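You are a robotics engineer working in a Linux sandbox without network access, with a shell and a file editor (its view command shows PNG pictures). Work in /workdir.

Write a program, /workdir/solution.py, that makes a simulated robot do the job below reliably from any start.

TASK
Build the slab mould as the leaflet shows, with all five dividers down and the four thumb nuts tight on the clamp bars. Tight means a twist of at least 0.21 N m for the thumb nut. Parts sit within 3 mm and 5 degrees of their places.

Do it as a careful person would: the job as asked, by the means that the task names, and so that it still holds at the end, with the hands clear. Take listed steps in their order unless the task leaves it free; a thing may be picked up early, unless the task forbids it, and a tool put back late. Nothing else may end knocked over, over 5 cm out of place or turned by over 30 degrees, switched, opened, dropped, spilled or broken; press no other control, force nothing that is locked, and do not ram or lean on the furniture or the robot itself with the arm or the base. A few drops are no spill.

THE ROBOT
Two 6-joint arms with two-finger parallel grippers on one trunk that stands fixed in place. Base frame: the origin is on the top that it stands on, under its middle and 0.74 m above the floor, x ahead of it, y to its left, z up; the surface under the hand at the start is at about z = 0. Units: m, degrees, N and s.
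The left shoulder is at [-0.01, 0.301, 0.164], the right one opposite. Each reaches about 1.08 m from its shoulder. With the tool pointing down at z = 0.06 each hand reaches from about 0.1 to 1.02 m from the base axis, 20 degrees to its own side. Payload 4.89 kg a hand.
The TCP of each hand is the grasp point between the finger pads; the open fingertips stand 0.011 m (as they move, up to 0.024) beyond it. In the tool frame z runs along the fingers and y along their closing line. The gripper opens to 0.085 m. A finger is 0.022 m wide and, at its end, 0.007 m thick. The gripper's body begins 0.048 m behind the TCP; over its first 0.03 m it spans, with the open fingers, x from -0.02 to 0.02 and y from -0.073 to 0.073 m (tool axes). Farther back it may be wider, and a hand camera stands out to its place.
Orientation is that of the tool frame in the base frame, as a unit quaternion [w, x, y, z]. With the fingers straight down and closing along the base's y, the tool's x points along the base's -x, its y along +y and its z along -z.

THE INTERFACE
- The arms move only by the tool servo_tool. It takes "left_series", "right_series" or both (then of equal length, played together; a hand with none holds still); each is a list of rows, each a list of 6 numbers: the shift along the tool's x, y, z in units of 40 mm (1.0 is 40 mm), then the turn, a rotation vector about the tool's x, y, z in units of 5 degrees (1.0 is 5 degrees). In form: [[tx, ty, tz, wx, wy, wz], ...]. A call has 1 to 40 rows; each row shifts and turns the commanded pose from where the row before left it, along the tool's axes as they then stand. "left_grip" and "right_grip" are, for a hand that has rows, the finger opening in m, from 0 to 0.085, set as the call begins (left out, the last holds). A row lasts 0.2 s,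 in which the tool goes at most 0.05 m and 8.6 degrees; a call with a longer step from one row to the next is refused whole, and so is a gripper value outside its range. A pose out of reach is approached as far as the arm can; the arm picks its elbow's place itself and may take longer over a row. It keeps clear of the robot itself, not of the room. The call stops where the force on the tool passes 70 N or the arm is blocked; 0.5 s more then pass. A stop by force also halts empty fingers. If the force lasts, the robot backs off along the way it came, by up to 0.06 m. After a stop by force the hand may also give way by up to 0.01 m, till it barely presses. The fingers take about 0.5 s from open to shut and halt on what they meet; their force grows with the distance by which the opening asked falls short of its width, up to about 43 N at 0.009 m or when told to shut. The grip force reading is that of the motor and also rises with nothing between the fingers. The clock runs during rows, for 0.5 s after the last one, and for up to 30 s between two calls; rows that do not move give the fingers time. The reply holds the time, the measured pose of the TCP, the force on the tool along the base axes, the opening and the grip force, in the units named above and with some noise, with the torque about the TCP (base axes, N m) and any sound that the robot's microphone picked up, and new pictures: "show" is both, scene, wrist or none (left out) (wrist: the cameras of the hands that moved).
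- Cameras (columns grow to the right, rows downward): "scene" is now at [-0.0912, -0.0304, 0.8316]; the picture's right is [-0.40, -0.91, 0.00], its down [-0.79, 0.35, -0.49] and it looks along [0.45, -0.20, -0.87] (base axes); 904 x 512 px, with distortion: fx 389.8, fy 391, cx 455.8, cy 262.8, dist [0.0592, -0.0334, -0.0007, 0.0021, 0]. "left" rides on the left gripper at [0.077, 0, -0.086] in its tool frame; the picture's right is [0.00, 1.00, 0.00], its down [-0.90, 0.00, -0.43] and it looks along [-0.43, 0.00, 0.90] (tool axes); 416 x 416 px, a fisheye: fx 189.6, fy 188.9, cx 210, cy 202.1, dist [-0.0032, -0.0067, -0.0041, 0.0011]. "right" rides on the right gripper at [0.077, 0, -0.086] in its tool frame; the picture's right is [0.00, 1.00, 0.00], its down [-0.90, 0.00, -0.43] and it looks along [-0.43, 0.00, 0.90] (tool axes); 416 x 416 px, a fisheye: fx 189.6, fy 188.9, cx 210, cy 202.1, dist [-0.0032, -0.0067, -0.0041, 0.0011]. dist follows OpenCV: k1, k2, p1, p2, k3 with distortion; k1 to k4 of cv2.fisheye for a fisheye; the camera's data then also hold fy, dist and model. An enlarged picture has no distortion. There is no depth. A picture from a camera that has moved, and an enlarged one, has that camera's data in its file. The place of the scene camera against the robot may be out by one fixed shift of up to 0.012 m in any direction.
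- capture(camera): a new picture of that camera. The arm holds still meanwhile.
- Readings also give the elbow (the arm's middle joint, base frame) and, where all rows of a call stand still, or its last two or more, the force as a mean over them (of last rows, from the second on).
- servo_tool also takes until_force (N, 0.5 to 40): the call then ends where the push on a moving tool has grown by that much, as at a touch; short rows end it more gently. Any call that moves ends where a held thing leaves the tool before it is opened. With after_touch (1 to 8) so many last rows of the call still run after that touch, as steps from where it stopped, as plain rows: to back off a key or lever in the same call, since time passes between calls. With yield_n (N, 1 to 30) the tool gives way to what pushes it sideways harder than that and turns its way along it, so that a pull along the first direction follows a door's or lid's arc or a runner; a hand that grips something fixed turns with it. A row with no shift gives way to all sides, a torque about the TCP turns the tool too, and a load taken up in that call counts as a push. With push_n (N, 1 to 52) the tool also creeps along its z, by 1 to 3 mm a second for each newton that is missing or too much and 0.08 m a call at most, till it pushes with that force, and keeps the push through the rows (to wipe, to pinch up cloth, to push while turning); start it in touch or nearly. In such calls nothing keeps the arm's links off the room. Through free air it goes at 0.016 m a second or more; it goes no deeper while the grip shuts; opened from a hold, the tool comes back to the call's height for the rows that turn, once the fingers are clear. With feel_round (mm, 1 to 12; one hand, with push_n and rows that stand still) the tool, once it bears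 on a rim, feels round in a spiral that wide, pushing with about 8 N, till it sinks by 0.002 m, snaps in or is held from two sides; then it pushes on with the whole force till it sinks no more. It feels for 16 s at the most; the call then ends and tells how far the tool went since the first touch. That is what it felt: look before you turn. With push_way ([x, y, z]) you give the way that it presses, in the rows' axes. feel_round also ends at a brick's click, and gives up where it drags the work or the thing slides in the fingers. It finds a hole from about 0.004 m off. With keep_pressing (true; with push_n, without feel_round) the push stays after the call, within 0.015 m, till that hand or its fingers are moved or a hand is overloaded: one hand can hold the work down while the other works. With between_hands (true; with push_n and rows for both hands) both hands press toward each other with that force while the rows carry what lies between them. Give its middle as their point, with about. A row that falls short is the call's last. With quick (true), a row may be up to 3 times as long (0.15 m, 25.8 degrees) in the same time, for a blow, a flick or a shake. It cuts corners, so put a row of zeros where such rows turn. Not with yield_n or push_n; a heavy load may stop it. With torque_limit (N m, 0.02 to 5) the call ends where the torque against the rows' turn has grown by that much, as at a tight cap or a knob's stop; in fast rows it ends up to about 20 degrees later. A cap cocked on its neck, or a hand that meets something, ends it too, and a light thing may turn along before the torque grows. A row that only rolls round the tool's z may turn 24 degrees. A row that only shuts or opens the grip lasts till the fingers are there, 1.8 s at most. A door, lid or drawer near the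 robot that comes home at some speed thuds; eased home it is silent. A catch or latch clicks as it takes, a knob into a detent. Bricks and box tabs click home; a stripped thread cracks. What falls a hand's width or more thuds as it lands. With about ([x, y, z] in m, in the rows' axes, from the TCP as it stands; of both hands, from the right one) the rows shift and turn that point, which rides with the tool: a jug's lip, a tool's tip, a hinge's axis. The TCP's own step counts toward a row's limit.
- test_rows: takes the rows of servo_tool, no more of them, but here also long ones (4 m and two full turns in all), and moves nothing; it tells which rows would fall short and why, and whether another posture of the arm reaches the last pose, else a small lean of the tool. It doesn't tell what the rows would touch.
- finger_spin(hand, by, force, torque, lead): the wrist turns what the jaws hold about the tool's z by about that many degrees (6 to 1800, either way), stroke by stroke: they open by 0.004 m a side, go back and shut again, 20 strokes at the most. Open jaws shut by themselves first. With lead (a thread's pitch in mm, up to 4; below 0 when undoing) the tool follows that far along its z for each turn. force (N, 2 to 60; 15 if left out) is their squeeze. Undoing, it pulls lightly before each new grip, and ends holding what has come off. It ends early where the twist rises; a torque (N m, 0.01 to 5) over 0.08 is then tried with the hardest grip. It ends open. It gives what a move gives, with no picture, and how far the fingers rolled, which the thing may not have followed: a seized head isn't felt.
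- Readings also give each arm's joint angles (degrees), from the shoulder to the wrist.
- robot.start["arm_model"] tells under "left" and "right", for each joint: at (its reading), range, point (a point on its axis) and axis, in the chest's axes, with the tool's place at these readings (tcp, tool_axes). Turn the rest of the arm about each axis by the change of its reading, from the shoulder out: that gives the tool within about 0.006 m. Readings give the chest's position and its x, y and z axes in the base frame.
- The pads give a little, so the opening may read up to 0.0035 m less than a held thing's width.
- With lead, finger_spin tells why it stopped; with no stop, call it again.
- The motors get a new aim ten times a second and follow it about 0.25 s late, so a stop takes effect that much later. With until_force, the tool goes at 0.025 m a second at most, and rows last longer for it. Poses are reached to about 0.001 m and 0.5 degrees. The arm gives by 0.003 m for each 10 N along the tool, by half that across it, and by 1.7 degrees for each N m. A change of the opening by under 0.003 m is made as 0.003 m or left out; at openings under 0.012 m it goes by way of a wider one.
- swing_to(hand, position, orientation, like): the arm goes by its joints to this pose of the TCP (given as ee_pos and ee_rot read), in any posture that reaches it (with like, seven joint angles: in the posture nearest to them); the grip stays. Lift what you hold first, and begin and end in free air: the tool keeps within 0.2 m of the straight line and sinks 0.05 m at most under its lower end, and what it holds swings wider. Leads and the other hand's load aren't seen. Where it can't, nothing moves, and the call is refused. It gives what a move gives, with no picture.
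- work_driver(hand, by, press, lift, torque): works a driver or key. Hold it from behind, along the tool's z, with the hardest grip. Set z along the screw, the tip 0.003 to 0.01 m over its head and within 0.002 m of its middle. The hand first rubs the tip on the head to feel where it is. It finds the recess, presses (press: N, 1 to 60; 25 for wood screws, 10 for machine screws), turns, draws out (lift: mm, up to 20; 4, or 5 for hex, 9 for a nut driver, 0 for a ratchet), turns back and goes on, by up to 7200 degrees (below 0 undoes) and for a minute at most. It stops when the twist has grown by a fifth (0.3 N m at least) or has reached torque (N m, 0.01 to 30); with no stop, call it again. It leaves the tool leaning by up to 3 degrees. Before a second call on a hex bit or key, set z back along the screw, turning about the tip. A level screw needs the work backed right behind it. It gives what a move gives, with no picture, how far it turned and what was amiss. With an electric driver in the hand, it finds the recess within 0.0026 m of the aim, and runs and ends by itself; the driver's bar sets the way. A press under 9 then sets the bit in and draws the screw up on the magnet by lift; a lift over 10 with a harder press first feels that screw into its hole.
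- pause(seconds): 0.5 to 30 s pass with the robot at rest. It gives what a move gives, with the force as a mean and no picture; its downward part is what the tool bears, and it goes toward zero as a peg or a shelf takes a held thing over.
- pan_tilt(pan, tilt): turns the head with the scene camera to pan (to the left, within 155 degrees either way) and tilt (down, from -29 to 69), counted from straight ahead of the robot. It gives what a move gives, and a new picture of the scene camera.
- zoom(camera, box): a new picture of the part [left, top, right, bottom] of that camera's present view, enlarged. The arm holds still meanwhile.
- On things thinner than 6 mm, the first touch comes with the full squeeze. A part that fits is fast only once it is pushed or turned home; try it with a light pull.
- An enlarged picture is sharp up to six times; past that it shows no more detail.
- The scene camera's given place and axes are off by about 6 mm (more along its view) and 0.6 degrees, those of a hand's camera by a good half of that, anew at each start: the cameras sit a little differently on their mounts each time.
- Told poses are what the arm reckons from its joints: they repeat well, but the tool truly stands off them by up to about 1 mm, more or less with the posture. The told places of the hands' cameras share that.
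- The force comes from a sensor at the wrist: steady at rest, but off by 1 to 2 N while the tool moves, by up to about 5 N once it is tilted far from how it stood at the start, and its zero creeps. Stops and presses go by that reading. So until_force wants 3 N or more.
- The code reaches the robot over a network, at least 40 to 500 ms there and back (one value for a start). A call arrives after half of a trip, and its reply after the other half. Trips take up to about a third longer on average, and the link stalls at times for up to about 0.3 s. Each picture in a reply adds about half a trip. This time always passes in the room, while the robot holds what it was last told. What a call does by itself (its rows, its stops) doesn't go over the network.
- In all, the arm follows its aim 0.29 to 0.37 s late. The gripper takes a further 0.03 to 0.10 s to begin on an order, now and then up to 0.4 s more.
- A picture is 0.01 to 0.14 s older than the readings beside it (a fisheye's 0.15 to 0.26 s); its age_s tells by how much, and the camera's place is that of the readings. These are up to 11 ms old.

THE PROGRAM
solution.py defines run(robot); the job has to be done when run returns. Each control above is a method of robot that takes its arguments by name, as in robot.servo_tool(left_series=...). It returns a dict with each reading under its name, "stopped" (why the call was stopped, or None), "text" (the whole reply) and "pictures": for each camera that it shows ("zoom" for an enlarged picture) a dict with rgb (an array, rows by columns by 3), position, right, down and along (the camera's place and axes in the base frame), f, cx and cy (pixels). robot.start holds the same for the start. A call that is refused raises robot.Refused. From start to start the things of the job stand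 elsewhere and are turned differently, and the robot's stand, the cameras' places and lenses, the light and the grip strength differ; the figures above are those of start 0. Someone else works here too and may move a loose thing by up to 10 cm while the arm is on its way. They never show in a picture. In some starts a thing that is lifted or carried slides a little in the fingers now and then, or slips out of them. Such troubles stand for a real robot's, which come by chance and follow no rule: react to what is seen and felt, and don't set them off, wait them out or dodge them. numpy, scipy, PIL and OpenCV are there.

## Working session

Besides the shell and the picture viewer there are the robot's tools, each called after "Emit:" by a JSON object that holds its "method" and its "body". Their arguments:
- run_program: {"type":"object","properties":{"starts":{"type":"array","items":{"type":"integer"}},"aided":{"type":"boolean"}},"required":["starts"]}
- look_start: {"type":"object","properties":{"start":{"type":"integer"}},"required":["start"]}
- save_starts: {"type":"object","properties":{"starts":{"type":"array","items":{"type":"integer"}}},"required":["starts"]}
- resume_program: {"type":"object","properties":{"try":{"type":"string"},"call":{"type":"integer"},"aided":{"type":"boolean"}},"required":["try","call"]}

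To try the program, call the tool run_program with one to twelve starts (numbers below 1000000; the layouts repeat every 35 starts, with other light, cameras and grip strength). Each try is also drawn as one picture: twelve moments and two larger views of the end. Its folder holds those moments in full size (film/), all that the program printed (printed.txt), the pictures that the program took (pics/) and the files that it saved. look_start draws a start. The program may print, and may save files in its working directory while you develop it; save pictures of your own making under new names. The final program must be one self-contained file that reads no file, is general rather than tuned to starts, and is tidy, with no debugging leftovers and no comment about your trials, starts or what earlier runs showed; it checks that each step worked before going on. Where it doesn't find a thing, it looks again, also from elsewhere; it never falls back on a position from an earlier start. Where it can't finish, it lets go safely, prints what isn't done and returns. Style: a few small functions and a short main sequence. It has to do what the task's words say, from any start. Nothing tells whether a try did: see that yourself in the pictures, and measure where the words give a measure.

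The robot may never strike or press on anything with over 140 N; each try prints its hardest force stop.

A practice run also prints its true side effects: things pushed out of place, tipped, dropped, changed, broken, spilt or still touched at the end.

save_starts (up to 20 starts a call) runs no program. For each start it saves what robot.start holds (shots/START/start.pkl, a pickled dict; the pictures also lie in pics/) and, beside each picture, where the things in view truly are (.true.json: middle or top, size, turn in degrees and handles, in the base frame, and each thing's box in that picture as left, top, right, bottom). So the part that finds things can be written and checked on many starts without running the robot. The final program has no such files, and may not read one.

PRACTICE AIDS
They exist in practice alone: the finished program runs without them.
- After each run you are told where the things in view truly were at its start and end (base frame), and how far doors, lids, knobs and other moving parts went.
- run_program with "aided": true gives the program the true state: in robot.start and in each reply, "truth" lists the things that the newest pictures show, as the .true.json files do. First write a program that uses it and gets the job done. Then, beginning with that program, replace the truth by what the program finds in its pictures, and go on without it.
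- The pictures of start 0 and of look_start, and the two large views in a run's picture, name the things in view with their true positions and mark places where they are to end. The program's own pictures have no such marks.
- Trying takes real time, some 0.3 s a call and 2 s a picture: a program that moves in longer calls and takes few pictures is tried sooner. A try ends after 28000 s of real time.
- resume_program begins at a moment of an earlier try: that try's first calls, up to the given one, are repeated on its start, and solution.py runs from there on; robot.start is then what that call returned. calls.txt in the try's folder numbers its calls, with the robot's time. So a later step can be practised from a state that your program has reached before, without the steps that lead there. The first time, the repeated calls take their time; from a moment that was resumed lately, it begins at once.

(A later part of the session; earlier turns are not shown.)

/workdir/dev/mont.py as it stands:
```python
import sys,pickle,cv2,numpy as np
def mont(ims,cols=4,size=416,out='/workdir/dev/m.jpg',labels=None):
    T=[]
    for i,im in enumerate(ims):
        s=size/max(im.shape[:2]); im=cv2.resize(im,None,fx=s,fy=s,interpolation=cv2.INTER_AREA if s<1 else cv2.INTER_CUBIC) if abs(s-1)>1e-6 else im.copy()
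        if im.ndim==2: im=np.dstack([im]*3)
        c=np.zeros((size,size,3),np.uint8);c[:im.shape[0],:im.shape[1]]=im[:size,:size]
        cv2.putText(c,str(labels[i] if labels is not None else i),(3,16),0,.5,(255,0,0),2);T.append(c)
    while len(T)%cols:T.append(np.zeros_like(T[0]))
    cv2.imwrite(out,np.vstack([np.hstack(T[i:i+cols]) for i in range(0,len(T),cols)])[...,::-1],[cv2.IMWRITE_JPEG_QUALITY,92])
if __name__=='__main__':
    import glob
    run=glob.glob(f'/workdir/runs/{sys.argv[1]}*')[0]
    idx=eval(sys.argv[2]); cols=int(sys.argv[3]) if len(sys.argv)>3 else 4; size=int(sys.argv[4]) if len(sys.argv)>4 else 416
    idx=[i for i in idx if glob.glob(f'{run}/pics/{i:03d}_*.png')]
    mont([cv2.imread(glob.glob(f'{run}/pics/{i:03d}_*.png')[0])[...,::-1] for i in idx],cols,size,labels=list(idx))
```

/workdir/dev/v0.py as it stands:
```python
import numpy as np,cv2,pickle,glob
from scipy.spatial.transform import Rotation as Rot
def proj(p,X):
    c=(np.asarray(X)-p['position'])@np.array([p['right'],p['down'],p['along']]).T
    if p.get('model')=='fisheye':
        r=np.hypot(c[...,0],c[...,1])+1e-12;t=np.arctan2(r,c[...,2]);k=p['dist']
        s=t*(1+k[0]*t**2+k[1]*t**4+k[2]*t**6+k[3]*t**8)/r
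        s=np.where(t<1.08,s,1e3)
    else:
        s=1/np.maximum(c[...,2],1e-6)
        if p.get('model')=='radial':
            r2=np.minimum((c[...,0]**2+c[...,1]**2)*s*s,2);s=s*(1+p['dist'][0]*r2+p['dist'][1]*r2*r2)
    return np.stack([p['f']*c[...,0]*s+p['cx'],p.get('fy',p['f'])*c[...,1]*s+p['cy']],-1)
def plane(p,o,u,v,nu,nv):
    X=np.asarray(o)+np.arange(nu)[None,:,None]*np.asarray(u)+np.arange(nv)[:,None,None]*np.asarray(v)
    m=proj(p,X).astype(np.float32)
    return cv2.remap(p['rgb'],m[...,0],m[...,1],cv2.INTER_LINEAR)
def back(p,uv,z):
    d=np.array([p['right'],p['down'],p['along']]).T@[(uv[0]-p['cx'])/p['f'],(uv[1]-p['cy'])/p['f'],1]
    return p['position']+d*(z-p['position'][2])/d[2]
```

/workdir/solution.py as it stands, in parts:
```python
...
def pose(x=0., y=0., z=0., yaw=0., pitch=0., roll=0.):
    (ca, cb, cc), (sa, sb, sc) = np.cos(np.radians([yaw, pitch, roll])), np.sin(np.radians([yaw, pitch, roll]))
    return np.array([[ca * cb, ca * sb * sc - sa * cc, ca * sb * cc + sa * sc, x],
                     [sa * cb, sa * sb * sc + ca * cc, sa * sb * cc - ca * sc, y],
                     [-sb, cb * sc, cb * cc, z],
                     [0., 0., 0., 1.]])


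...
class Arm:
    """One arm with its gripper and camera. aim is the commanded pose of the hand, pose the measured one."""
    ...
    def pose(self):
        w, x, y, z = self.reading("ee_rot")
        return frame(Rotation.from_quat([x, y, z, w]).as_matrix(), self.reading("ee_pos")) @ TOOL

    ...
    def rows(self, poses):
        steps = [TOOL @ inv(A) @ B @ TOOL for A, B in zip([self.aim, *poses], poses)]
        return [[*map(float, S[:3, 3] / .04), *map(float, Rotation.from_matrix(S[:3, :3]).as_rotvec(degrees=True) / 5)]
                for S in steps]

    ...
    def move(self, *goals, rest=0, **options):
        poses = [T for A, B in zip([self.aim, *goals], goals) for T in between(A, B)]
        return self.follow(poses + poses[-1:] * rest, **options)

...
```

View /workdir/runs/015_start7/film.png

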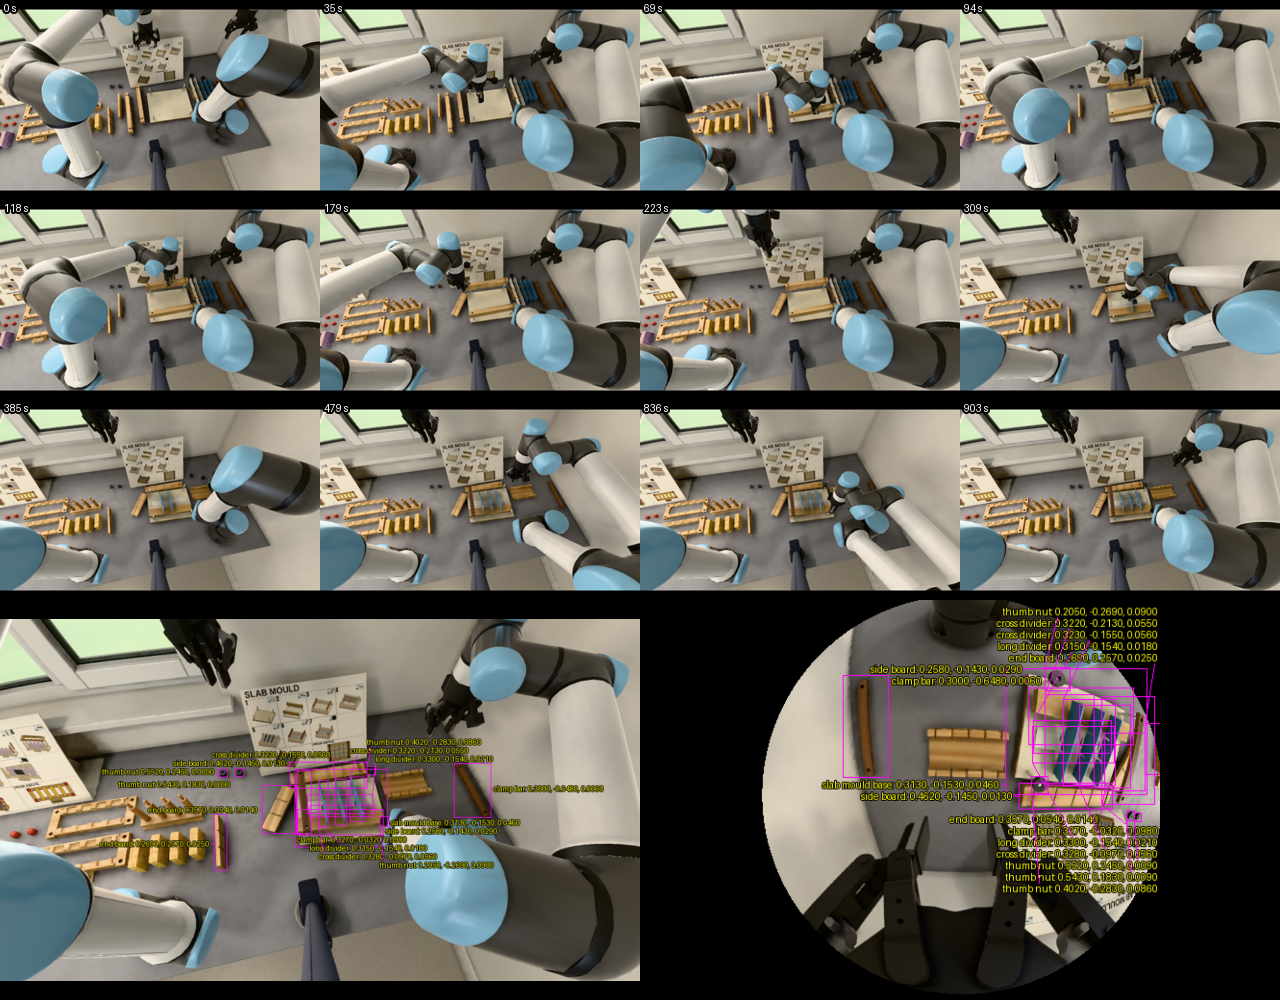

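```bash
cd /workdir; cat > dev/rec.py <<'E'
import pickle,glob,cv2,numpy as np
def load(run,decode=True):
    f=open(glob.glob(f'/workdir/runs/{run}*/rec.pkl')[0],'rb');out=[]
    while True:
        try:e=pickle.load(f)
        except EOFError:break
        if decode and isinstance(e[2],dict):
            for p in (e[2].get('pictures') or {}).values(): p['rgb']=cv2.imdecode(p['rgb'],1)
        out.append(e)
    return out
E
grep -E "^(=====|inhand|expect|seen)" runs/015*/o.txt | tail -62| cut -c1-100; cd dev; python3 -c "
from rec import *
R=load('015',0)
print(R[26][2]['text'][:1500])
seen=set()
for i,(n,k,r) in enumerate(R):
    if n=='finger_spin' or 'push_n' in k: print(i,n,r['time_s'],r['right_ee_pos'],r['right_wrist_force'],r['right_moment'],r['stopped'],'|',r['text'].split('time_s')[0][:400])
    elif r['stopped'] and r['stopped'][25:] not in seen: seen.add(r['stopped'][25:]);print(i,r['stopped'])
"
```

```text
inhand [ -2.44   1.33 -49.14  -0.47  -1.1   -0.  ] 0.97
inhand [ -4.13   1.75 -50.5   -0.33   1.04   0.  ] 0.97
===== end board [ 269.  257.    0. -178.    0.    0.]
seen [-3.75  2.57  0.    0.05  0.    0.  ] 1.0 1.0
expect [ 199.34 -126.5  -302.35   44.76    1.06   -0.42]
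inhand [ 199.34    0.   -302.35 -180.      0.      0.  ] 0.0
inhand [ 199.34    0.   -302.35 -180.      0.      0.  ] 0.0
inhand [ 199.34    0.   -302.35 -180.      0.      0.  ] 0.0
===== long divider [ 368. -352.    6.   -2.    0.    0.]
seen [-1.22  0.82  0.    0.09  0.    0.  ] 0.9125 0.9125
expect [-19.48  -0.03 -43.92  -0.19   0.23   0.11]
inhand [-21.86   0.99 -42.57  -0.26   1.27   0.  ] 0.98
inhand [-18.28   1.54 -42.6   -0.28   0.58  -0.  ] 0.9
inhand [-18.03   1.29 -43.17  -0.3   -0.22   0.  ] 0.93
===== long divider [ 367. -384.    6.   -2.    0.    0.]
seen [-0.5  -0.14  0.    0.12  0.    0.  ] 0.9625 0.9625
expect [-19.66   0.32 -43.48   0.06  -0.23  -0.11]
inhand [-21.99   1.14 -41.71  -0.16   1.73   0.  ] 0.92
inhand [-19.53   1.05 -42.32  -0.59   0.02   0.  ] 0.9
inhand [-19.48   1.22 -42.01  -0.43   0.     0.  ] 0.93
===== cross divider [ 366. -417.    6.   -2.    0.    0.]
seen [-0.33  0.02  0.    0.1   0.    0.  ] 1.0 1.0
expect [  0.78  -0.56 -44.     0.05  -0.11   0.12]
inhand [  0.53   0.66 -40.82  -0.27   1.41   0.  ] 1.0
inhand [  1.08   0.71 -42.69  -0.47   0.72  -0.  ] 1.0
inhand [  0.82   0.95 -42.05  -0.42   0.91   0.  ] 1.0
===== cross divider [ 365. -450.    6.   -2.    0.    0.]
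seen [-0.2   0.35  0.    0.1   0.    0.  ] 1.0 1.0
expect [  0.91  -0.02 -44.    -0.07   0.     0.  ]
inhand [  0.47   0.89 -40.65  -0.33   1.45   0.  ] 1.0
inhand [  0.98   0.82 -42.97  -0.35   0.63   0.  ] 1.0
inhand [  1.05   0.96 -42.75  -0.42   0.7    0.  ] 1.0
===== cross divider [ 364. -483.    6.   -2.    0.    0.]
seen [-0.79  0.58  0.    0.11  0.    0.  ] 1.0 1.0
expect [  0.82   0.32 -46.6   -0.17   0.     0.11]
inhand [  1.21   0.87 -44.12  -0.39   1.12  -0.  ] 1.0
inhand [  0.96   0.88 -45.24  -0.4    0.79   0.  ] 1.0
inhand [  0.94   0.92 -44.54  -0.5    0.87   0.  ] 1.0
===== clamp bar [ 330. -544.    0.   -5.    0.    0.]
seen [-0.11  0.1   0.   -0.68  0.    0.  ] 1.0 1.0
expect [  1.82   0.35 -27.2    0.17   0.11  -0.12]
inhand [  1.91   0.73 -26.29   0.07  -0.09  -0.  ] 1.0
inhand [  1.79   0.84 -28.45   0.09   0.4   -0.  ] 0.98
inhand [  1.79   0.73 -27.63   0.08  -0.15  -0.  ] 0.98
===== clamp bar [ 300. -648.    0.   -1.    0.    0.]
seen [ 0.72 -0.32  0.    0.17  0.    0.  ] 1.0 1.0
expect [   1.82  -15.54 -158.58    0.09    0.11   -0.92]
inhand [  -0.48    1.44 -158.4     0.44   -0.09   -0.  ] 0.47
inhand [   5.73   -0.62 -160.59   -0.51   -0.61   -0.  ] 0.55
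inhand [   4.06   -0.26 -156.14   -0.21    0.16   -0.  ] 0.47
===== thumb nut [ 535. -387.    0.   80.    0.    0.]
seen [-0.08  0.33  0.   -0.    0.    0.  ] 0.925 0.925
expect [  0.02  -1.02 -31.18   0.11   0.    -1.38]
inhand [  1.2    0.07 -31.77  -0.     0.25   0.  ] 0.97
inhand [  0.82   0.69 -32.16   0.     1.18   0.  ] 0.89
inhand [  1.3    0.5  -32.56  -0.     1.5   -0.  ] 0.91
===== thumb nut [ 493. -470.    0.  -22.    0.    0.]
seen [-0.22  0.02  0.    0.    0.    0.  ] 0.975 0.975
expect [  0.39   0.17 -26.8    0.11  -0.23  -0.11]
inhand [  1.75   0.22 -28.26   0.     1.04  -0.  ] 0.94
inhand [  1.73   0.73 -28.25  -0.     1.29  -0.  ] 1.0
inhand [  1.58   0.85 -28.14   0.     1.25  -0.  ] 0.91
time_s: 54.8
left_ee_pos: [0.2189, -0.1468, 0.1403]
left_ee_rot: [0.003, 0.723, 0.691, -0.001]
left_wrist_force: [3.4, -0.1, -2.2]
left_moment: [0.07, 0.02, 0.5]
left_gripper_width: 0.0268
left_finger_force: 30.4
left_joint angles: [61.2, 17.5, 0.0, 101.1, 118.8, 89.9, -31.5]
left_elbow: [0.1151, 0.305, 0.569]
right_ee_pos: [0.3598, -0.4302, 0.2998]
right_ee_rot: [0.0, -0.001, 1.0, 0.0]
right_wrist_force: [-0.2, 0.6, 0.6]
right_moment: [-0.09, 0.0, -0.02]
right_gripper_width: 0.0852
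right_finger_force: 0.0
right_joint angles: [-28.6, -31.7, 0.0, 119.3, 87.6, 90.0, -28.7]
right_elbow: [-0.133, -0.3071, 0.526]
left joints allow a turn about the tool's z of: [140.0, -200.0]
the right upper arm leant on something, up to 8 N
chest position: [-0.0, -0.0001, 0.1641]
chest axes: [[1.0, 0.0, 0.0], [0.0, 1.0, 0.0], [0.0, 0.0, 1.0]]
head pan, tilt: [-11.9, 61.9]
stopped in row 1 (left hand): the force on the tool changed by as much as was asked; the commanded pose now lies on the row's line, as far along as the tool got
26 stopped in row 1 (left hand): the force on the tool changed by as much as was asked; the commanded pose now lies on the row's line, as far along as the tool got
167 stopped in row 2 (right hand): the force on the tool changed by as much as was asked; the commanded pose now lies on the row's line, as far along as the tool got
330 stopped in row 17 (right hand): the force on the tool passed its limit at 70 N (the readings are from after the stop); the commanded pose is now the measured one
332 stopped in row 2 (right hand): the force on the tool passed its limit at 70 N (the readings are from after the stop); the commanded pose is now the measured one
360 servo_tool 512.1 [0.4079, -0.2808, 0.116] [-2.3, -1.6, 1.2] [-0.15, 0.05, 0.0] stopped in row 3 (right hand): it sank and bears again, or is held from two sides; the commanded pose is now the measured one | 
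362 finger_spin 578.1 [0.4069, -0.2814, 0.1123] [0.8, 0.5, -0.1] [-0.09, 0.12, -0.01] None | 
364 finger_spin 640.8 [0.4065, -0.2818, 0.1088] [-0.7, 0.7, 0.3] [-0.09, -0.08, 0.0] None | 
366 finger_spin 675.3 [0.4067, -0.2819, 0.1082] [0.0, 0.2, 0.3] [-0.03, 0.02, 0.0] the twist at the wrist rose to the torque asked for | 
384 servo_tool 708.7 [0.2089, -0.2712, 0.1229] [-0.1, 0.7, 0.5] [-0.08, 0.0, 0.0] None | 
386 finger_spin 771.0 [0.2073, -0.2695, 0.1212] [0.0, 0.6, 0.1] [-0.08, 0.02, 0.0] None | 
388 finger_spin 836.0 [0.2057, -0.2695, 0.1199] [0.1, 0.1, 0.7] [0.0, 0.04, 0.0] None | 
390 finger_spin 896.6 [0.2047, -0.2685, 0.1189] [-0.9, 0.3, 0.5] [-0.01, -0.12, 0.0] None | 
```

```bash
cd /workdir; sed -n '/===== thumb nut/,$p' runs/015*/o.txt | grep -v "^     " | cut -c1-330; cd dev; python3 -c "
from rec import *
from mont import mont
R=load('015')
print(R[362][2]['text'][-600:])
I=[i for i in range(348,395) if R[i][0]=='capture'][:20]
mont([R[i][2]['pictures']['right']['rgb'][150:310,130:290] for i in I],5,300,labels=I)
"
```

```text
===== thumb nut [ 535. -387.    0.   80.    0.    0.]
   # 347 t491 R 13 {'right_grip': 0.06} 535.0 -388.8 116.2 (-0.1 0.0 1.4) F [0.2, 0.7, 0.6] M [-0.08, 0.05, -0.01] w60.0  {'stops so far': '2, the hardest at 70 N'}
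seen [-0.08  0.33  0.   -0.    0.    0.  ] 0.925 0.925
   # 349 t493 R 2 {'right_grip': 0.044} 535.7 -386.5 61.0 (-0.1 0.1 1.4) F [-0.1, 0.4, 0.7] M [-0.07, 0.0, 0.01] w43.9  {'stops so far': '2, the hardest at 70 N'}
   # 350 t495 R 1 {'until_force': 6} 534.9 -386.4 31.1 (-0.1 0.0 1.4) F [0.3, 0.5, 1.3] M [-0.07, 0.07, -0.01] w43.9  {'stops so far': '2, the hardest at 70 N'}
   # 352 t497 R 1 {'right_grip': 0.0} 534.9 -386.4 31.2 (-0.1 0.0 1.4) F [0.5, 0.6, 1.4] M [-0.08, 0.09, -0.01] w29.3  {'stops so far': '2, the hardest at 70 N'}
expect [  0.02  -1.02 -31.18   0.11   0.    -1.38]
inhand [  1.2    0.07 -31.77  -0.     0.25   0.  ] 0.97
   # 354 t501 R 12  409.0 -283.1 136.4 (-0.1 0.0 1.4) F [-0.2, 0.7, 0.8] M [-0.08, -0.01, 0.02] w29.3  {'stops so far': '2, the hardest at 70 N'}
inhand [  0.82   0.69 -32.16   0.     1.18   0.  ] 0.89
  flat [  0.31   0.75 -31.18  -0.     0.    -0.  ] 0.92
base [-1.43 -0.    0.    0.06  0.    0.  ] 1.0
err [ 0.7  -2.25  7.24 -0.17  0.    1.38]
   # 356 t503 R 2  408.5 -279.2 128.9 (-0.1 -0.2 -0.2) F [0.4, 0.5, 0.5] M [-0.05, 0.08, 0.02] w29.3  {'stops so far': '2, the hardest at 70 N'}
inhand [  1.3    0.5  -32.56  -0.     1.5   -0.  ] 0.91
  flat [  0.61   0.62 -31.18  -0.     0.    -0.  ] 0.91
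base [-0.04  0.    0.   -0.01  0.    0.  ] 1.0
err [ 0.64  0.62 -0.28 -0.17 -0.23 -0.23]
   # 358 t505 R 1 {'until_force': 4} 408.2 -279.2 122.0 (-0.1 -0.2 -0.2) F [-0.2, 0.3, 0.6] M [-0.03, -0.01, -0.02] w29.3 stopped in row 1 (right hand): the force on the tool changed by as much as was asked; the commanded pose now lies on the row's line, as far along as the tool got {'stops so far': '2, the hardest at 70 N', 'st
   # 360 t512 R 3 {'push_n': 8, 'feel_round': 3} 407.9 -280.8 116.0 (0.5 -0.2 0.3) F [-2.3, -1.6, 1.2] M [-0.15, 0.05, 0.0] w29.3 stopped in row 3 (right hand): it sank and bears again, or is held from two sides; the commanded pose is now the measured one {'the right tool went since the first touch': [-0.0004, -0.0016, -0.0005],
   # 362 t578 R 0 {'by': 1800, 'lead': 1.25, 'torque': 0.26} 406.9 -281.4 112.3 (-149.7 0.2 0.2) F [0.8, 0.5, -0.1] M [-0.09, 0.12, -0.01] w43.9  {'stops so far': '2, the hardest at 70 N', 'fingers rolled': 1050.0, 'strokes': 7}
time_s: 578.1
left_ee_pos: [0.4184, 0.1037, 0.4918]
left_ee_rot: [0.015, 0.969, -0.247, -0.02]
left_wrist_force: [0.4, 0.1, 0.4]
left_mean force: [0.11, 0.24, 0.55]
left_moment: [0.0, 0.08, 0.02]
left_gripper_width: 0.024
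left_finger_force: 0.0
left_joint angles: [24.1, 0.3, 0.0, 67.5, 65.8, 87.9, 175.4]
left_elbow: [0.0589, 0.413, 0.5889]
right_ee_pos: [0.4069, -0.2814, 0.1123]
right_ee_rot: [0.001, 0.965, 0.261, 0.002]
right_wrist_force: [0.8, 0.5, -0.1]
right_mean force: [0.33, 0.68, 0.02]
ri
   # 364 t641 R 0 {'by': 1800, 'lead': 1.25, 'torque': 0.26} 406.5 -281.8 108.8 (-149.1 -0.2 -0.1) F [-0.7, 0.7, 0.3] M [-0.09, -0.08, 0.0] w42.0  {'stops so far': '2, the hardest at 70 N', 'fingers rolled': 900.0, 'strokes': 6}
time_s: 640.8
left_ee_pos: [0.4184, 0.1038, 0.4918]
left_ee_rot: [0.015, 0.969, -0.247, -0.02]
left_wrist_force: [0.1, 0.7, 0.4]
left_mean force: [-0.12, 0.31, 0.35]
left_moment: [-0.09, 0.03, 0.03]
left_gripper_width: 0.024
left_finger_force: 0.0
left_joint angles: [24.1, 0.3, 0.0, 67.5, 65.8, 87.9, 175.4]
left_elbow: [0.0589, 0.413, 0.5889]
right_ee_pos: [0.4065, -0.2818, 0.1088]
right_ee_rot: [0.0, 0.964, 0.266, -0.002]
right_wrist_force: [-0.7, 0.7, 0.3]
right_mean force: [-0.66, 0.82, 0.2]

   # 366 t675 R 0 {'by': 1800, 'lead': 1.25, 'torque': 0.26} 406.7 -281.9 108.2 (12.1 -0.5 0.1) F [0.0, 0.2, 0.3] M [-0.03, 0.02, 0.0] w42.0 the twist at the wrist rose to the torque asked for {'stops so far': '2, the hardest at 70 N', 'fingers rolled': 181.0, 'strokes': 4}
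time_s: 675.3
left_ee_pos: [0.4184, 0.1038, 0.4918]
left_ee_rot: [0.015, 0.969, -0.247, -0.02]
left_wrist_force: [-0.2, 0.2, 0.2]
left_mean force: [-0.41, 0.15, 0.22]
left_moment: [-0.02, -0.01, 0.02]
left_gripper_width: 0.024
left_finger_force: 0.1
left_joint angles: [24.1, 0.3, 0.0, 67.5, 65.8, 87.9, 175.4]
left_elbow: [0.0589, 0.413, 0.5889]
right_ee_pos: [0.4067, -0.2819, 0.1082]
right_ee_rot: [0.004, -0.105, 0.994, 0.001]
right_wrist_force: [0.0, 0.2, 0.3]
right_mean force: [0.01, 0.43, 0.2
   # 368 t677 R 1 {'right_grip': 0.042} 406.7 -281.9 108.2 (12.1 -0.5 0.1) F [0.1, 0.7, 0.1] M [-0.11, 0.03, -0.01] w42.0  {'stops so far': '2, the hardest at 70 N'}
   # 369 t678 R 3  406.6 -282.1 198.2 (12.1 -0.5 0.1) F [0.8, 0.1, -0.1] M [-0.01, 0.14, -0.01] w42.0  {'stops so far': '2, the hardest at 70 N'}
===== thumb nut [ 493. -470.    0.  -22.    0.    0.]
   # 371 t682 R 12 {'right_grip': 0.06} 493.2 -470.4 112.2 (-0.1 0.2 0.1) F [-0.3, 0.6, 0.4] M [-0.08, -0.02, 0.01] w60.0  {'stops so far': '2, the hardest at 70 N'}
seen [-0.22  0.02  0.    0.    0.    0.  ] 0.975 0.975
   # 373 t684 R 2 {'right_grip': 0.044} 492.9 -470.3 56.3 (-0.1 0.2 0.1) F [0.6, 0.6, 0.6] M [-0.08, 0.08, 0.0] w43.9  {'stops so far': '2, the hardest at 70 N'}
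   # 374 t686 R 1 {'until_force': 6} 492.5 -470.2 26.8 (-0.1 0.2 0.1) F [-0.5, 0.6, 0.4] M [-0.09, -0.07, 0.01] w43.9  {'stops so far': '2, the hardest at 70 N'}
   # 376 t688 R 1 {'right_grip': 0.0} 492.5 -470.2 26.8 (-0.1 0.2 0.1) F [-0.4, 0.6, 0.6] M [-0.09, -0.05, 0.01] w27.6  {'stops so far': '2, the hardest at 70 N'}
expect [  0.39   0.17 -26.8    0.11  -0.23  -0.11]
inhand [  1.75   0.22 -28.26   0.     1.04  -0.  ] 0.94
   # 378 t692 R 16  210.2 -269.4 125.0 (-0.1 0.2 0.1) F [0.1, 1.0, 0.3] M [-0.14, 0.03, 0.0] w27.6  {'stops so far': '2, the hardest at 70 N'}
inhand [  1.73   0.73 -28.25  -0.     1.29  -0.  ] 1.0
  flat [  0.65   0.94 -26.8   -0.     0.    -0.  ] 0.91
base [ 2.8  -0.67  0.   -0.67  0.    0.  ] 1.0
err [2.02 2.11 0.2  0.55 0.23 0.11]
   # 380 t694 R 2  209.0 -271.1 124.9 (-0.6 -0.3 0.0) F [0.1, 1.0, 0.1] M [-0.13, 0.03, 0.0] w27.6  {'stops so far': '2, the hardest at 70 N'}
inhand [  1.58   0.85 -28.14   0.     1.25  -0.  ] 0.91
  flat [  0.8    0.99 -26.8   -0.     0.    -0.  ] 0.85
base [-0.1   0.11  0.   -0.04  0.    0.  ] 1.0
err [ 1.23  0.23  0.11  0.13 -0.34  0.  ]
   # 382 t696 R 1 {'until_force': 4} 209.0 -271.1 124.9 (-0.6 -0.3 0.0) F [-0.3, 0.7, 0.2] M [-0.08, -0.03, 0.0] w27.6  {'right hand out of reach, approached as far as the arm can': "row 1 (row 1: the arm would meet the robot's body; short by 0.012 m and 0.0 degrees)", 'stops so far': '2, the hardest at 70 N'}
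   # 384 t709 R 3 {'push_n': 8, 'feel_round': 3} 208.9 -271.2 122.9 (-0.6 -0.3 0.0) F [-0.1, 0.7, 0.5] M [-0.08, 0.0, 0.0] w27.6  {'right hand out of reach, approached as far as the arm can': "row 1, 2, 3 (row 1: the arm would meet the robot's body; short by 0.0 m and 0.0 degrees)", 'stops so far': '2, the hardest at 70 N'}
   # 386 t771 R 0 {'by': 1800, 'lead': 1.25, 'torque': 0.26} 207.3 -269.5 121.2 (24.7 -0.4 0.2) F [0.0, 0.6, 0.1] M [-0.08, 0.02, 0.0] w42.4  {'stops so far': '2, the hardest at 70 N', 'fingers rolled': 412.0, 'strokes': 8}
time_s: 771.0
left_ee_pos: [0.4184, 0.1038, 0.4918]
left_ee_rot: [0.015, 0.969, -0.247, -0.02]
left_wrist_force: [-0.5, 0.6, 0.2]
left_mean force: [-0.62, 0.44, 0.27]
left_moment: [-0.08, -0.05, 0.03]
left_gripper_width: 0.024
left_finger_force: 0.1
left_joint angles: [24.1, 0.3, 0.0, 67.5, 65.8, 87.9, 175.4]
left_elbow: [0.0589, 0.413, 0.5889]
right_ee_pos: [0.2073, -0.2695, 0.1212]
right_ee_rot: [0.003, -0.214, 0.977, 0.002]
right_wrist_force: [0.0, 0.6, 0.1]
right_mean force: [-0.21, 0.61, -0
   # 388 t836 R 0 {'by': 1800, 'lead': 1.25, 'torque': 0.26} 205.7 -269.5 119.9 (44.9 -0.4 -0.5) F [0.1, 0.1, 0.7] M [0.0, 0.04, 0.0] w43.9  {'stops so far': '2, the hardest at 70 N', 'fingers rolled': 460.0, 'strokes': 8}
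time_s: 836.0
left_ee_pos: [0.4184, 0.1037, 0.4918]
left_ee_rot: [0.015, 0.969, -0.247, -0.02]
left_wrist_force: [-0.7, 0.6, 0.0]
left_mean force: [-0.51, 0.42, 0.09]
left_moment: [-0.08, -0.08, 0.02]
left_gripper_width: 0.024
left_finger_force: 0.0
left_joint angles: [24.1, 0.3, 0.0, 67.5, 65.8, 87.9, 175.4]
left_elbow: [0.0589, 0.413, 0.5889]
right_ee_pos: [0.2057, -0.2695, 0.1199]
right_ee_rot: [0.005, -0.382, 0.924, -0.003]
right_wrist_force: [0.1, 0.1, 0.7]
right_mean force: [-0.29, 0.09, 0
   # 390 t897 R 0 {'by': 1800, 'lead': 1.25, 'torque': 0.26} 204.7 -268.5 118.9 (54.6 0.1 -0.4) F [-0.9, 0.3, 0.5] M [-0.01, -0.12, 0.0] w42.4  {'stops so far': '2, the hardest at 70 N', 'fingers rolled': 410.0, 'strokes': 7}
time_s: 896.6
left_ee_pos: [0.4184, 0.1038, 0.4918]
left_ee_rot: [0.015, 0.969, -0.247, -0.02]
left_wrist_force: [-0.7, 0.5, 0.2]
left_mean force: [-0.51, 0.35, 0.28]
left_moment: [-0.07, -0.07, 0.02]
left_gripper_width: 0.024
left_finger_force: 0.0
left_joint angles: [24.1, 0.3, 0.0, 67.5, 65.8, 87.9, 175.4]
left_elbow: [0.0589, 0.413, 0.5889]
right_ee_pos: [0.2047, -0.2685, 0.1189]
right_ee_rot: [0.001, -0.459, 0.889, -0.003]
right_wrist_force: [-0.9, 0.3, 0.5]
right_mean force: [-0.91, 0.57, 
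   # 392 t898 R 1 {'right_grip': 0.042} 204.7 -268.5 118.9 (54.6 0.1 -0.4) F [-1.1, 0.6, 0.6] M [-0.06, -0.16, 0.0] w42.4  {'stops so far': '2, the hardest at 70 N'}
   # 393 t900 R 3  203.7 -268.5 208.7 (54.6 0.1 -0.4) F [-0.4, 0.5, -0.5] M [-0.06, -0.04, 0.01] w42.4  {'stops so far': '2, the hardest at 70 N'}
   # 395 t903 R 12  359.3 -429.9 301.1 (-0.1 -0.1 -0.2) F [-1.0, 0.8, 0.3] M [-0.11, -0.13, 0.0] w42.4  {'stops so far': '2, the hardest at 70 N'}
cpu 5.242462149
 87.9, 175.4]
left_elbow: [0.0589, 0.413, 0.5889]
right_ee_pos: [0.4069, -0.2814, 0.1123]
right_ee_rot: [0.001, 0.965, 0.261, 0.002]
right_wrist_force: [0.8, 0.5, -0.1]
right_mean force: [0.33, 0.68, 0.02]
right_moment: [-0.09, 0.12, -0.01]
right_gripper_width: 0.0439
right_finger_force: 0.2
right_joint angles: [0.8, -9.5, 0.0, 135.3, 126.1, 90.1, 150.5]
right_elbow: [-0.0099, -0.4141, 0.583]
chest position: [-0.0, -0.0001, 0.1641]
chest axes: [[1.0, 0.0, 0.0], [0.0, 1.0, 0.0], [0.0, 0.0, 1.0]]
head pan, tilt: [-11.9, 61.9]
stops so far: 2, the hardest at 70 N
fingers rolled: 1050.0
strokes: 7
```

View /workdir/dev/m.jpg

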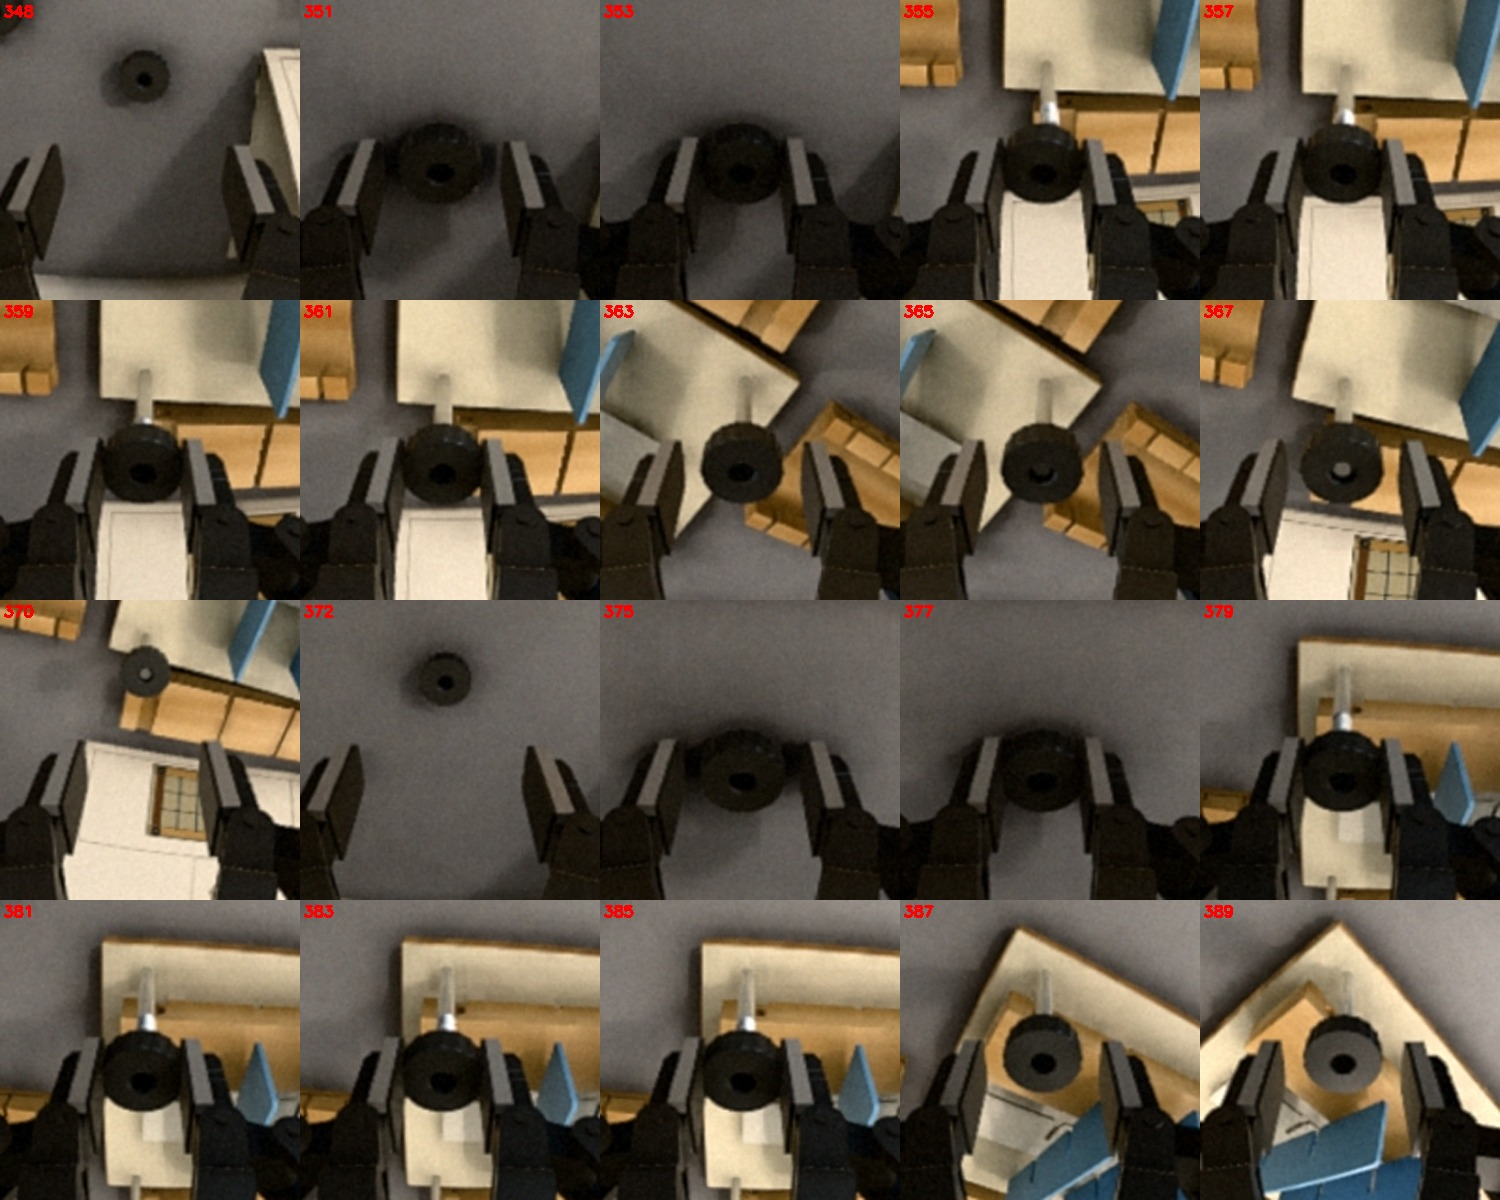

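```bash
cd /workdir/dev; python3 -c "
from rec import *
from mont import mont
R=load('015')
I=[19,21,23,54,56,58,60,62]
def f(i):
    im=cv2.resize(R[i][2]['pictures']['left']['rgb'][160:360,110:310],None,fx=2.2,fy=2.2,interpolation=cv2.INTER_CUBIC); im[::4,220]=255; return im
mont([f(i) for i in I],4,440,labels=I)
"
```

```text
(no output)
```

View /workdir/dev/m.jpg

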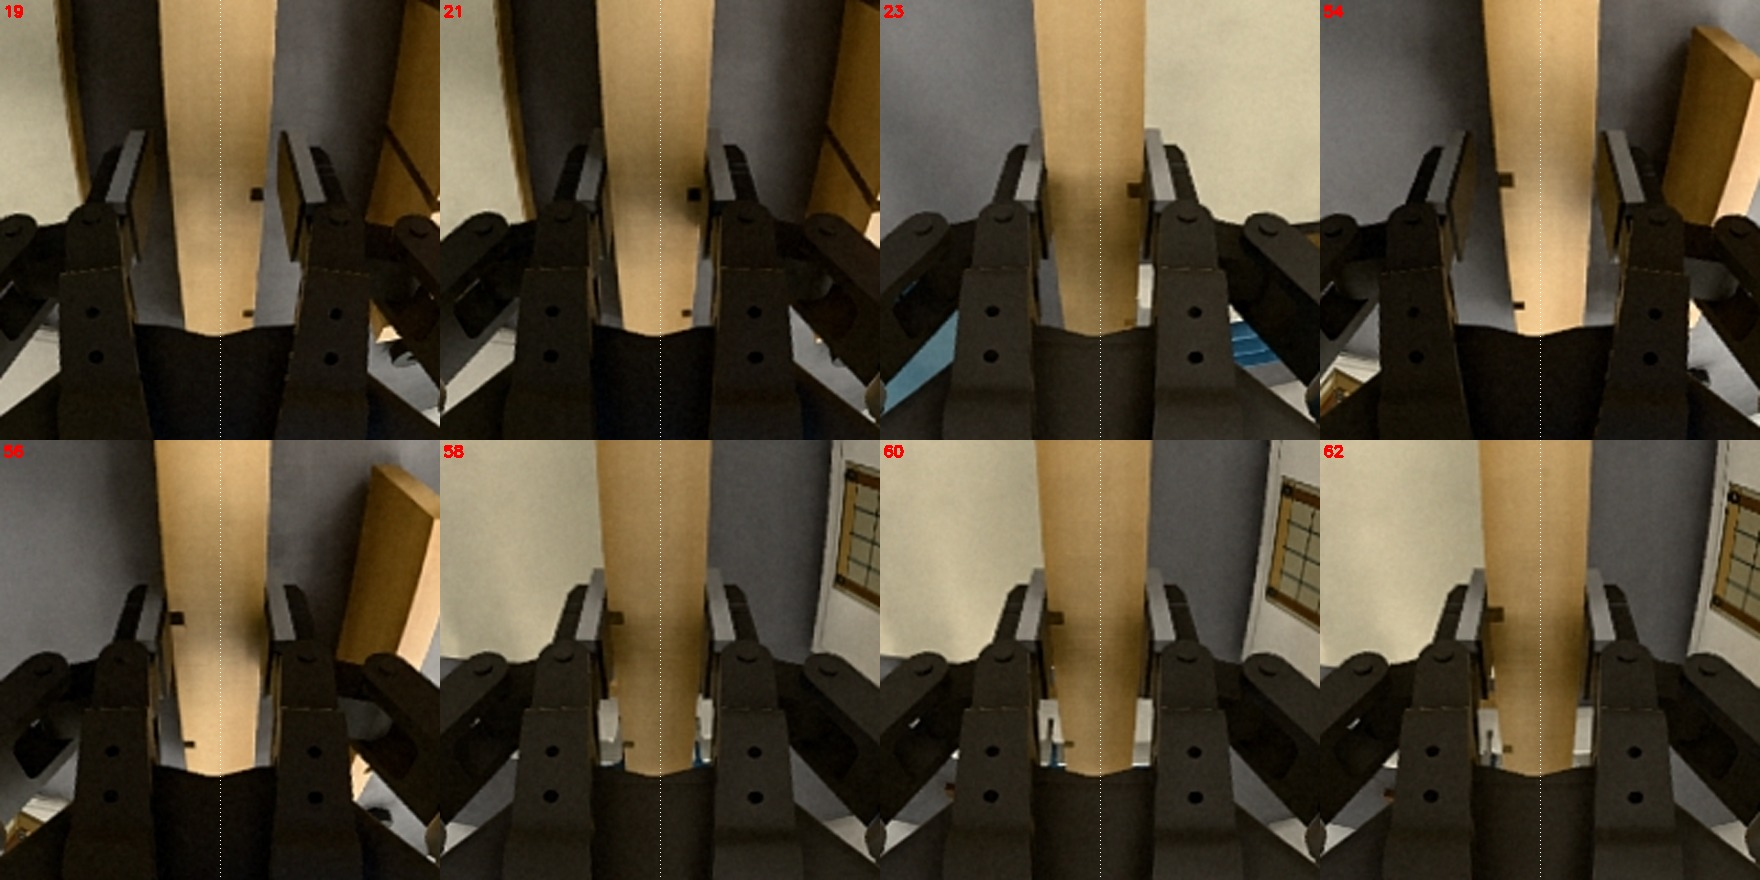

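```bash
cd /workdir
cat > dev/p2.py <<'E'
import re,pickle
def run(robot):
    rd=dict(robot.start); L,R=Arm(robot,'left',rd),Arm(robot,'right',rd)
    L.move(pose(.4,.2,.4),pose(.3,.5,.5));R.move(pose(.42,-.3,.25),rest=3)
    g=np.random.default_rng(1);D=[]
    for i in range(620):
        lean=i%2
        pit,rol=lean*g.uniform(-35,35),lean*g.uniform(-15,15)
        if i<400:
            az=g.uniform(0,50);z=g.choice([.025,.05,.07,.1,.13,.17,.22,.3,.4]);yaw=az-25+g.uniform(-150,150)
            u=np.array([np.cos(np.radians(az)),np.sin(np.radians(az))])
            A,B=[pose(*([.06,-.42]+u*r),z,yaw,pit,rol) for r in(.45,.05)]
        else:
            az=g.uniform(-50,30);z=g.choice([.025,.05,.1,.17,.25,.35,.5,.6]);yaw=40+g.uniform(-130,130)
            u=np.array([np.cos(np.radians(az)),np.sin(np.radians(az))])
            A,B=[pose(*(u*r),z,yaw,pit,rol) for r in(.33,0)]
        r=robot.test_rows(right_series=R.rows([A,B]))
        D.append((A,B,r['text']))
    pickle.dump(D,open('D.pkl','wb'))
E
cat src/10* src/20* src/30* dev/p2.py dev/hook.py > solution.py; cd dev;  python3 -c "
import pickle,numpy as np
from mont import mont
L,S=pickle.load(open('../runs/014_start22/log.pkl','rb'))
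from v0 import *
ims=[]
for i in (49,51,52):
    im=plane(L[i]['pic'],[.35-.16,-.2,.25+.28],[.0005,0,0],[0,0,-.0005],640,640)
    im=np.clip((im/255)**.6*255,0,255).astype(np.uint8)
    im[::40,::4]=(255,0,0);im[::4,::40]=(255,0,0);im[560]=(0,255,0);im[:,320]=(0,255,0);ims.append(im)
mont(ims,3,640)
"
```

```text
(no output)
```

Emit:
{"method": "run_program", "body": {"starts": [7], "aided": true}}

```text
start 7: the program ran to its end; ended at 157 s after 622 calls; force stops 0; side effects: none; picture: runs/016_start7/film.png
truly, at the start (base frame, m): slab mould base middle [0.315, -0.152, 0.046], turned -93.0 degrees; side board middle [0.355, 0.05, 0.025], turned 0.0 degrees; end board middle [0.364, 0.189, 0.025], turned -2.0 degrees; clamp bar middle [0.33, -0.544, 0.006], turned -5.0 degrees; side board middle [0.304, 0.131, 0.025], turned -179.0 degrees; end board middle [0.269, 0.257, 0.025], turned -178.0 degrees; clamp bar middle [0.3, -0.648, 0.006], turned -1.0 degrees; long divider middle [0.368, -0.352, 0.028], turned -2.0 degrees; long divider middle [0.367, -0.384, 0.028], turned -2.0 degrees; cross divider middle [0.366, -0.417, 0.028], turned -2.0 degrees; cross divider middle [0.365, -0.45, 0.028], turned -2.0 degrees; cross divider middle [0.364, -0.483, 0.028], turned -2.0 degrees; thumb nut middle [0.552, 0.245, 0.009], turned 135.0 degrees; thumb nut middle [0.543, 0.183, 0.009], turned -65.0 degrees; thumb nut middle [0.535, -0.387, 0.009], turned 80.0 degrees; thumb nut middle [0.493, -0.47, 0.009], turned -22.0 degrees
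truly, at the end (base frame, m): slab mould base middle [0.315, -0.152, 0.046], turned -93.0 degrees; side board middle [0.355, 0.05, 0.025], turned 0.0 degrees; end board middle [0.364, 0.189, 0.025], turned -2.0 degrees; clamp bar middle [0.33, -0.544, 0.006], turned -5.0 degrees; side board middle [0.304, 0.131, 0.025], turned -179.0 degrees; end board middle [0.269, 0.257, 0.025], turned -178.0 degrees; clamp bar middle [0.3, -0.648, 0.006], turned -1.0 degrees; long divider middle [0.368, -0.352, 0.028], turned -2.0 degrees; long divider middle [0.367, -0.384, 0.028], turned -2.0 degrees; cross divider middle [0.366, -0.417, 0.028], turned -2.0 degrees; cross divider middle [0.365, -0.45, 0.028], turned -2.0 degrees; cross divider middle [0.364, -0.483, 0.028], turned -2.0 degrees; thumb nut middle [0.552, 0.245, 0.009], turned 135.0 degrees; thumb nut middle [0.543, 0.183, 0.009], turned -65.0 degrees; thumb nut middle [0.535, -0.387, 0.009], turned 80.0 degrees; thumb nut middle [0.493, -0.47, 0.009], turned -22.0 degrees
```

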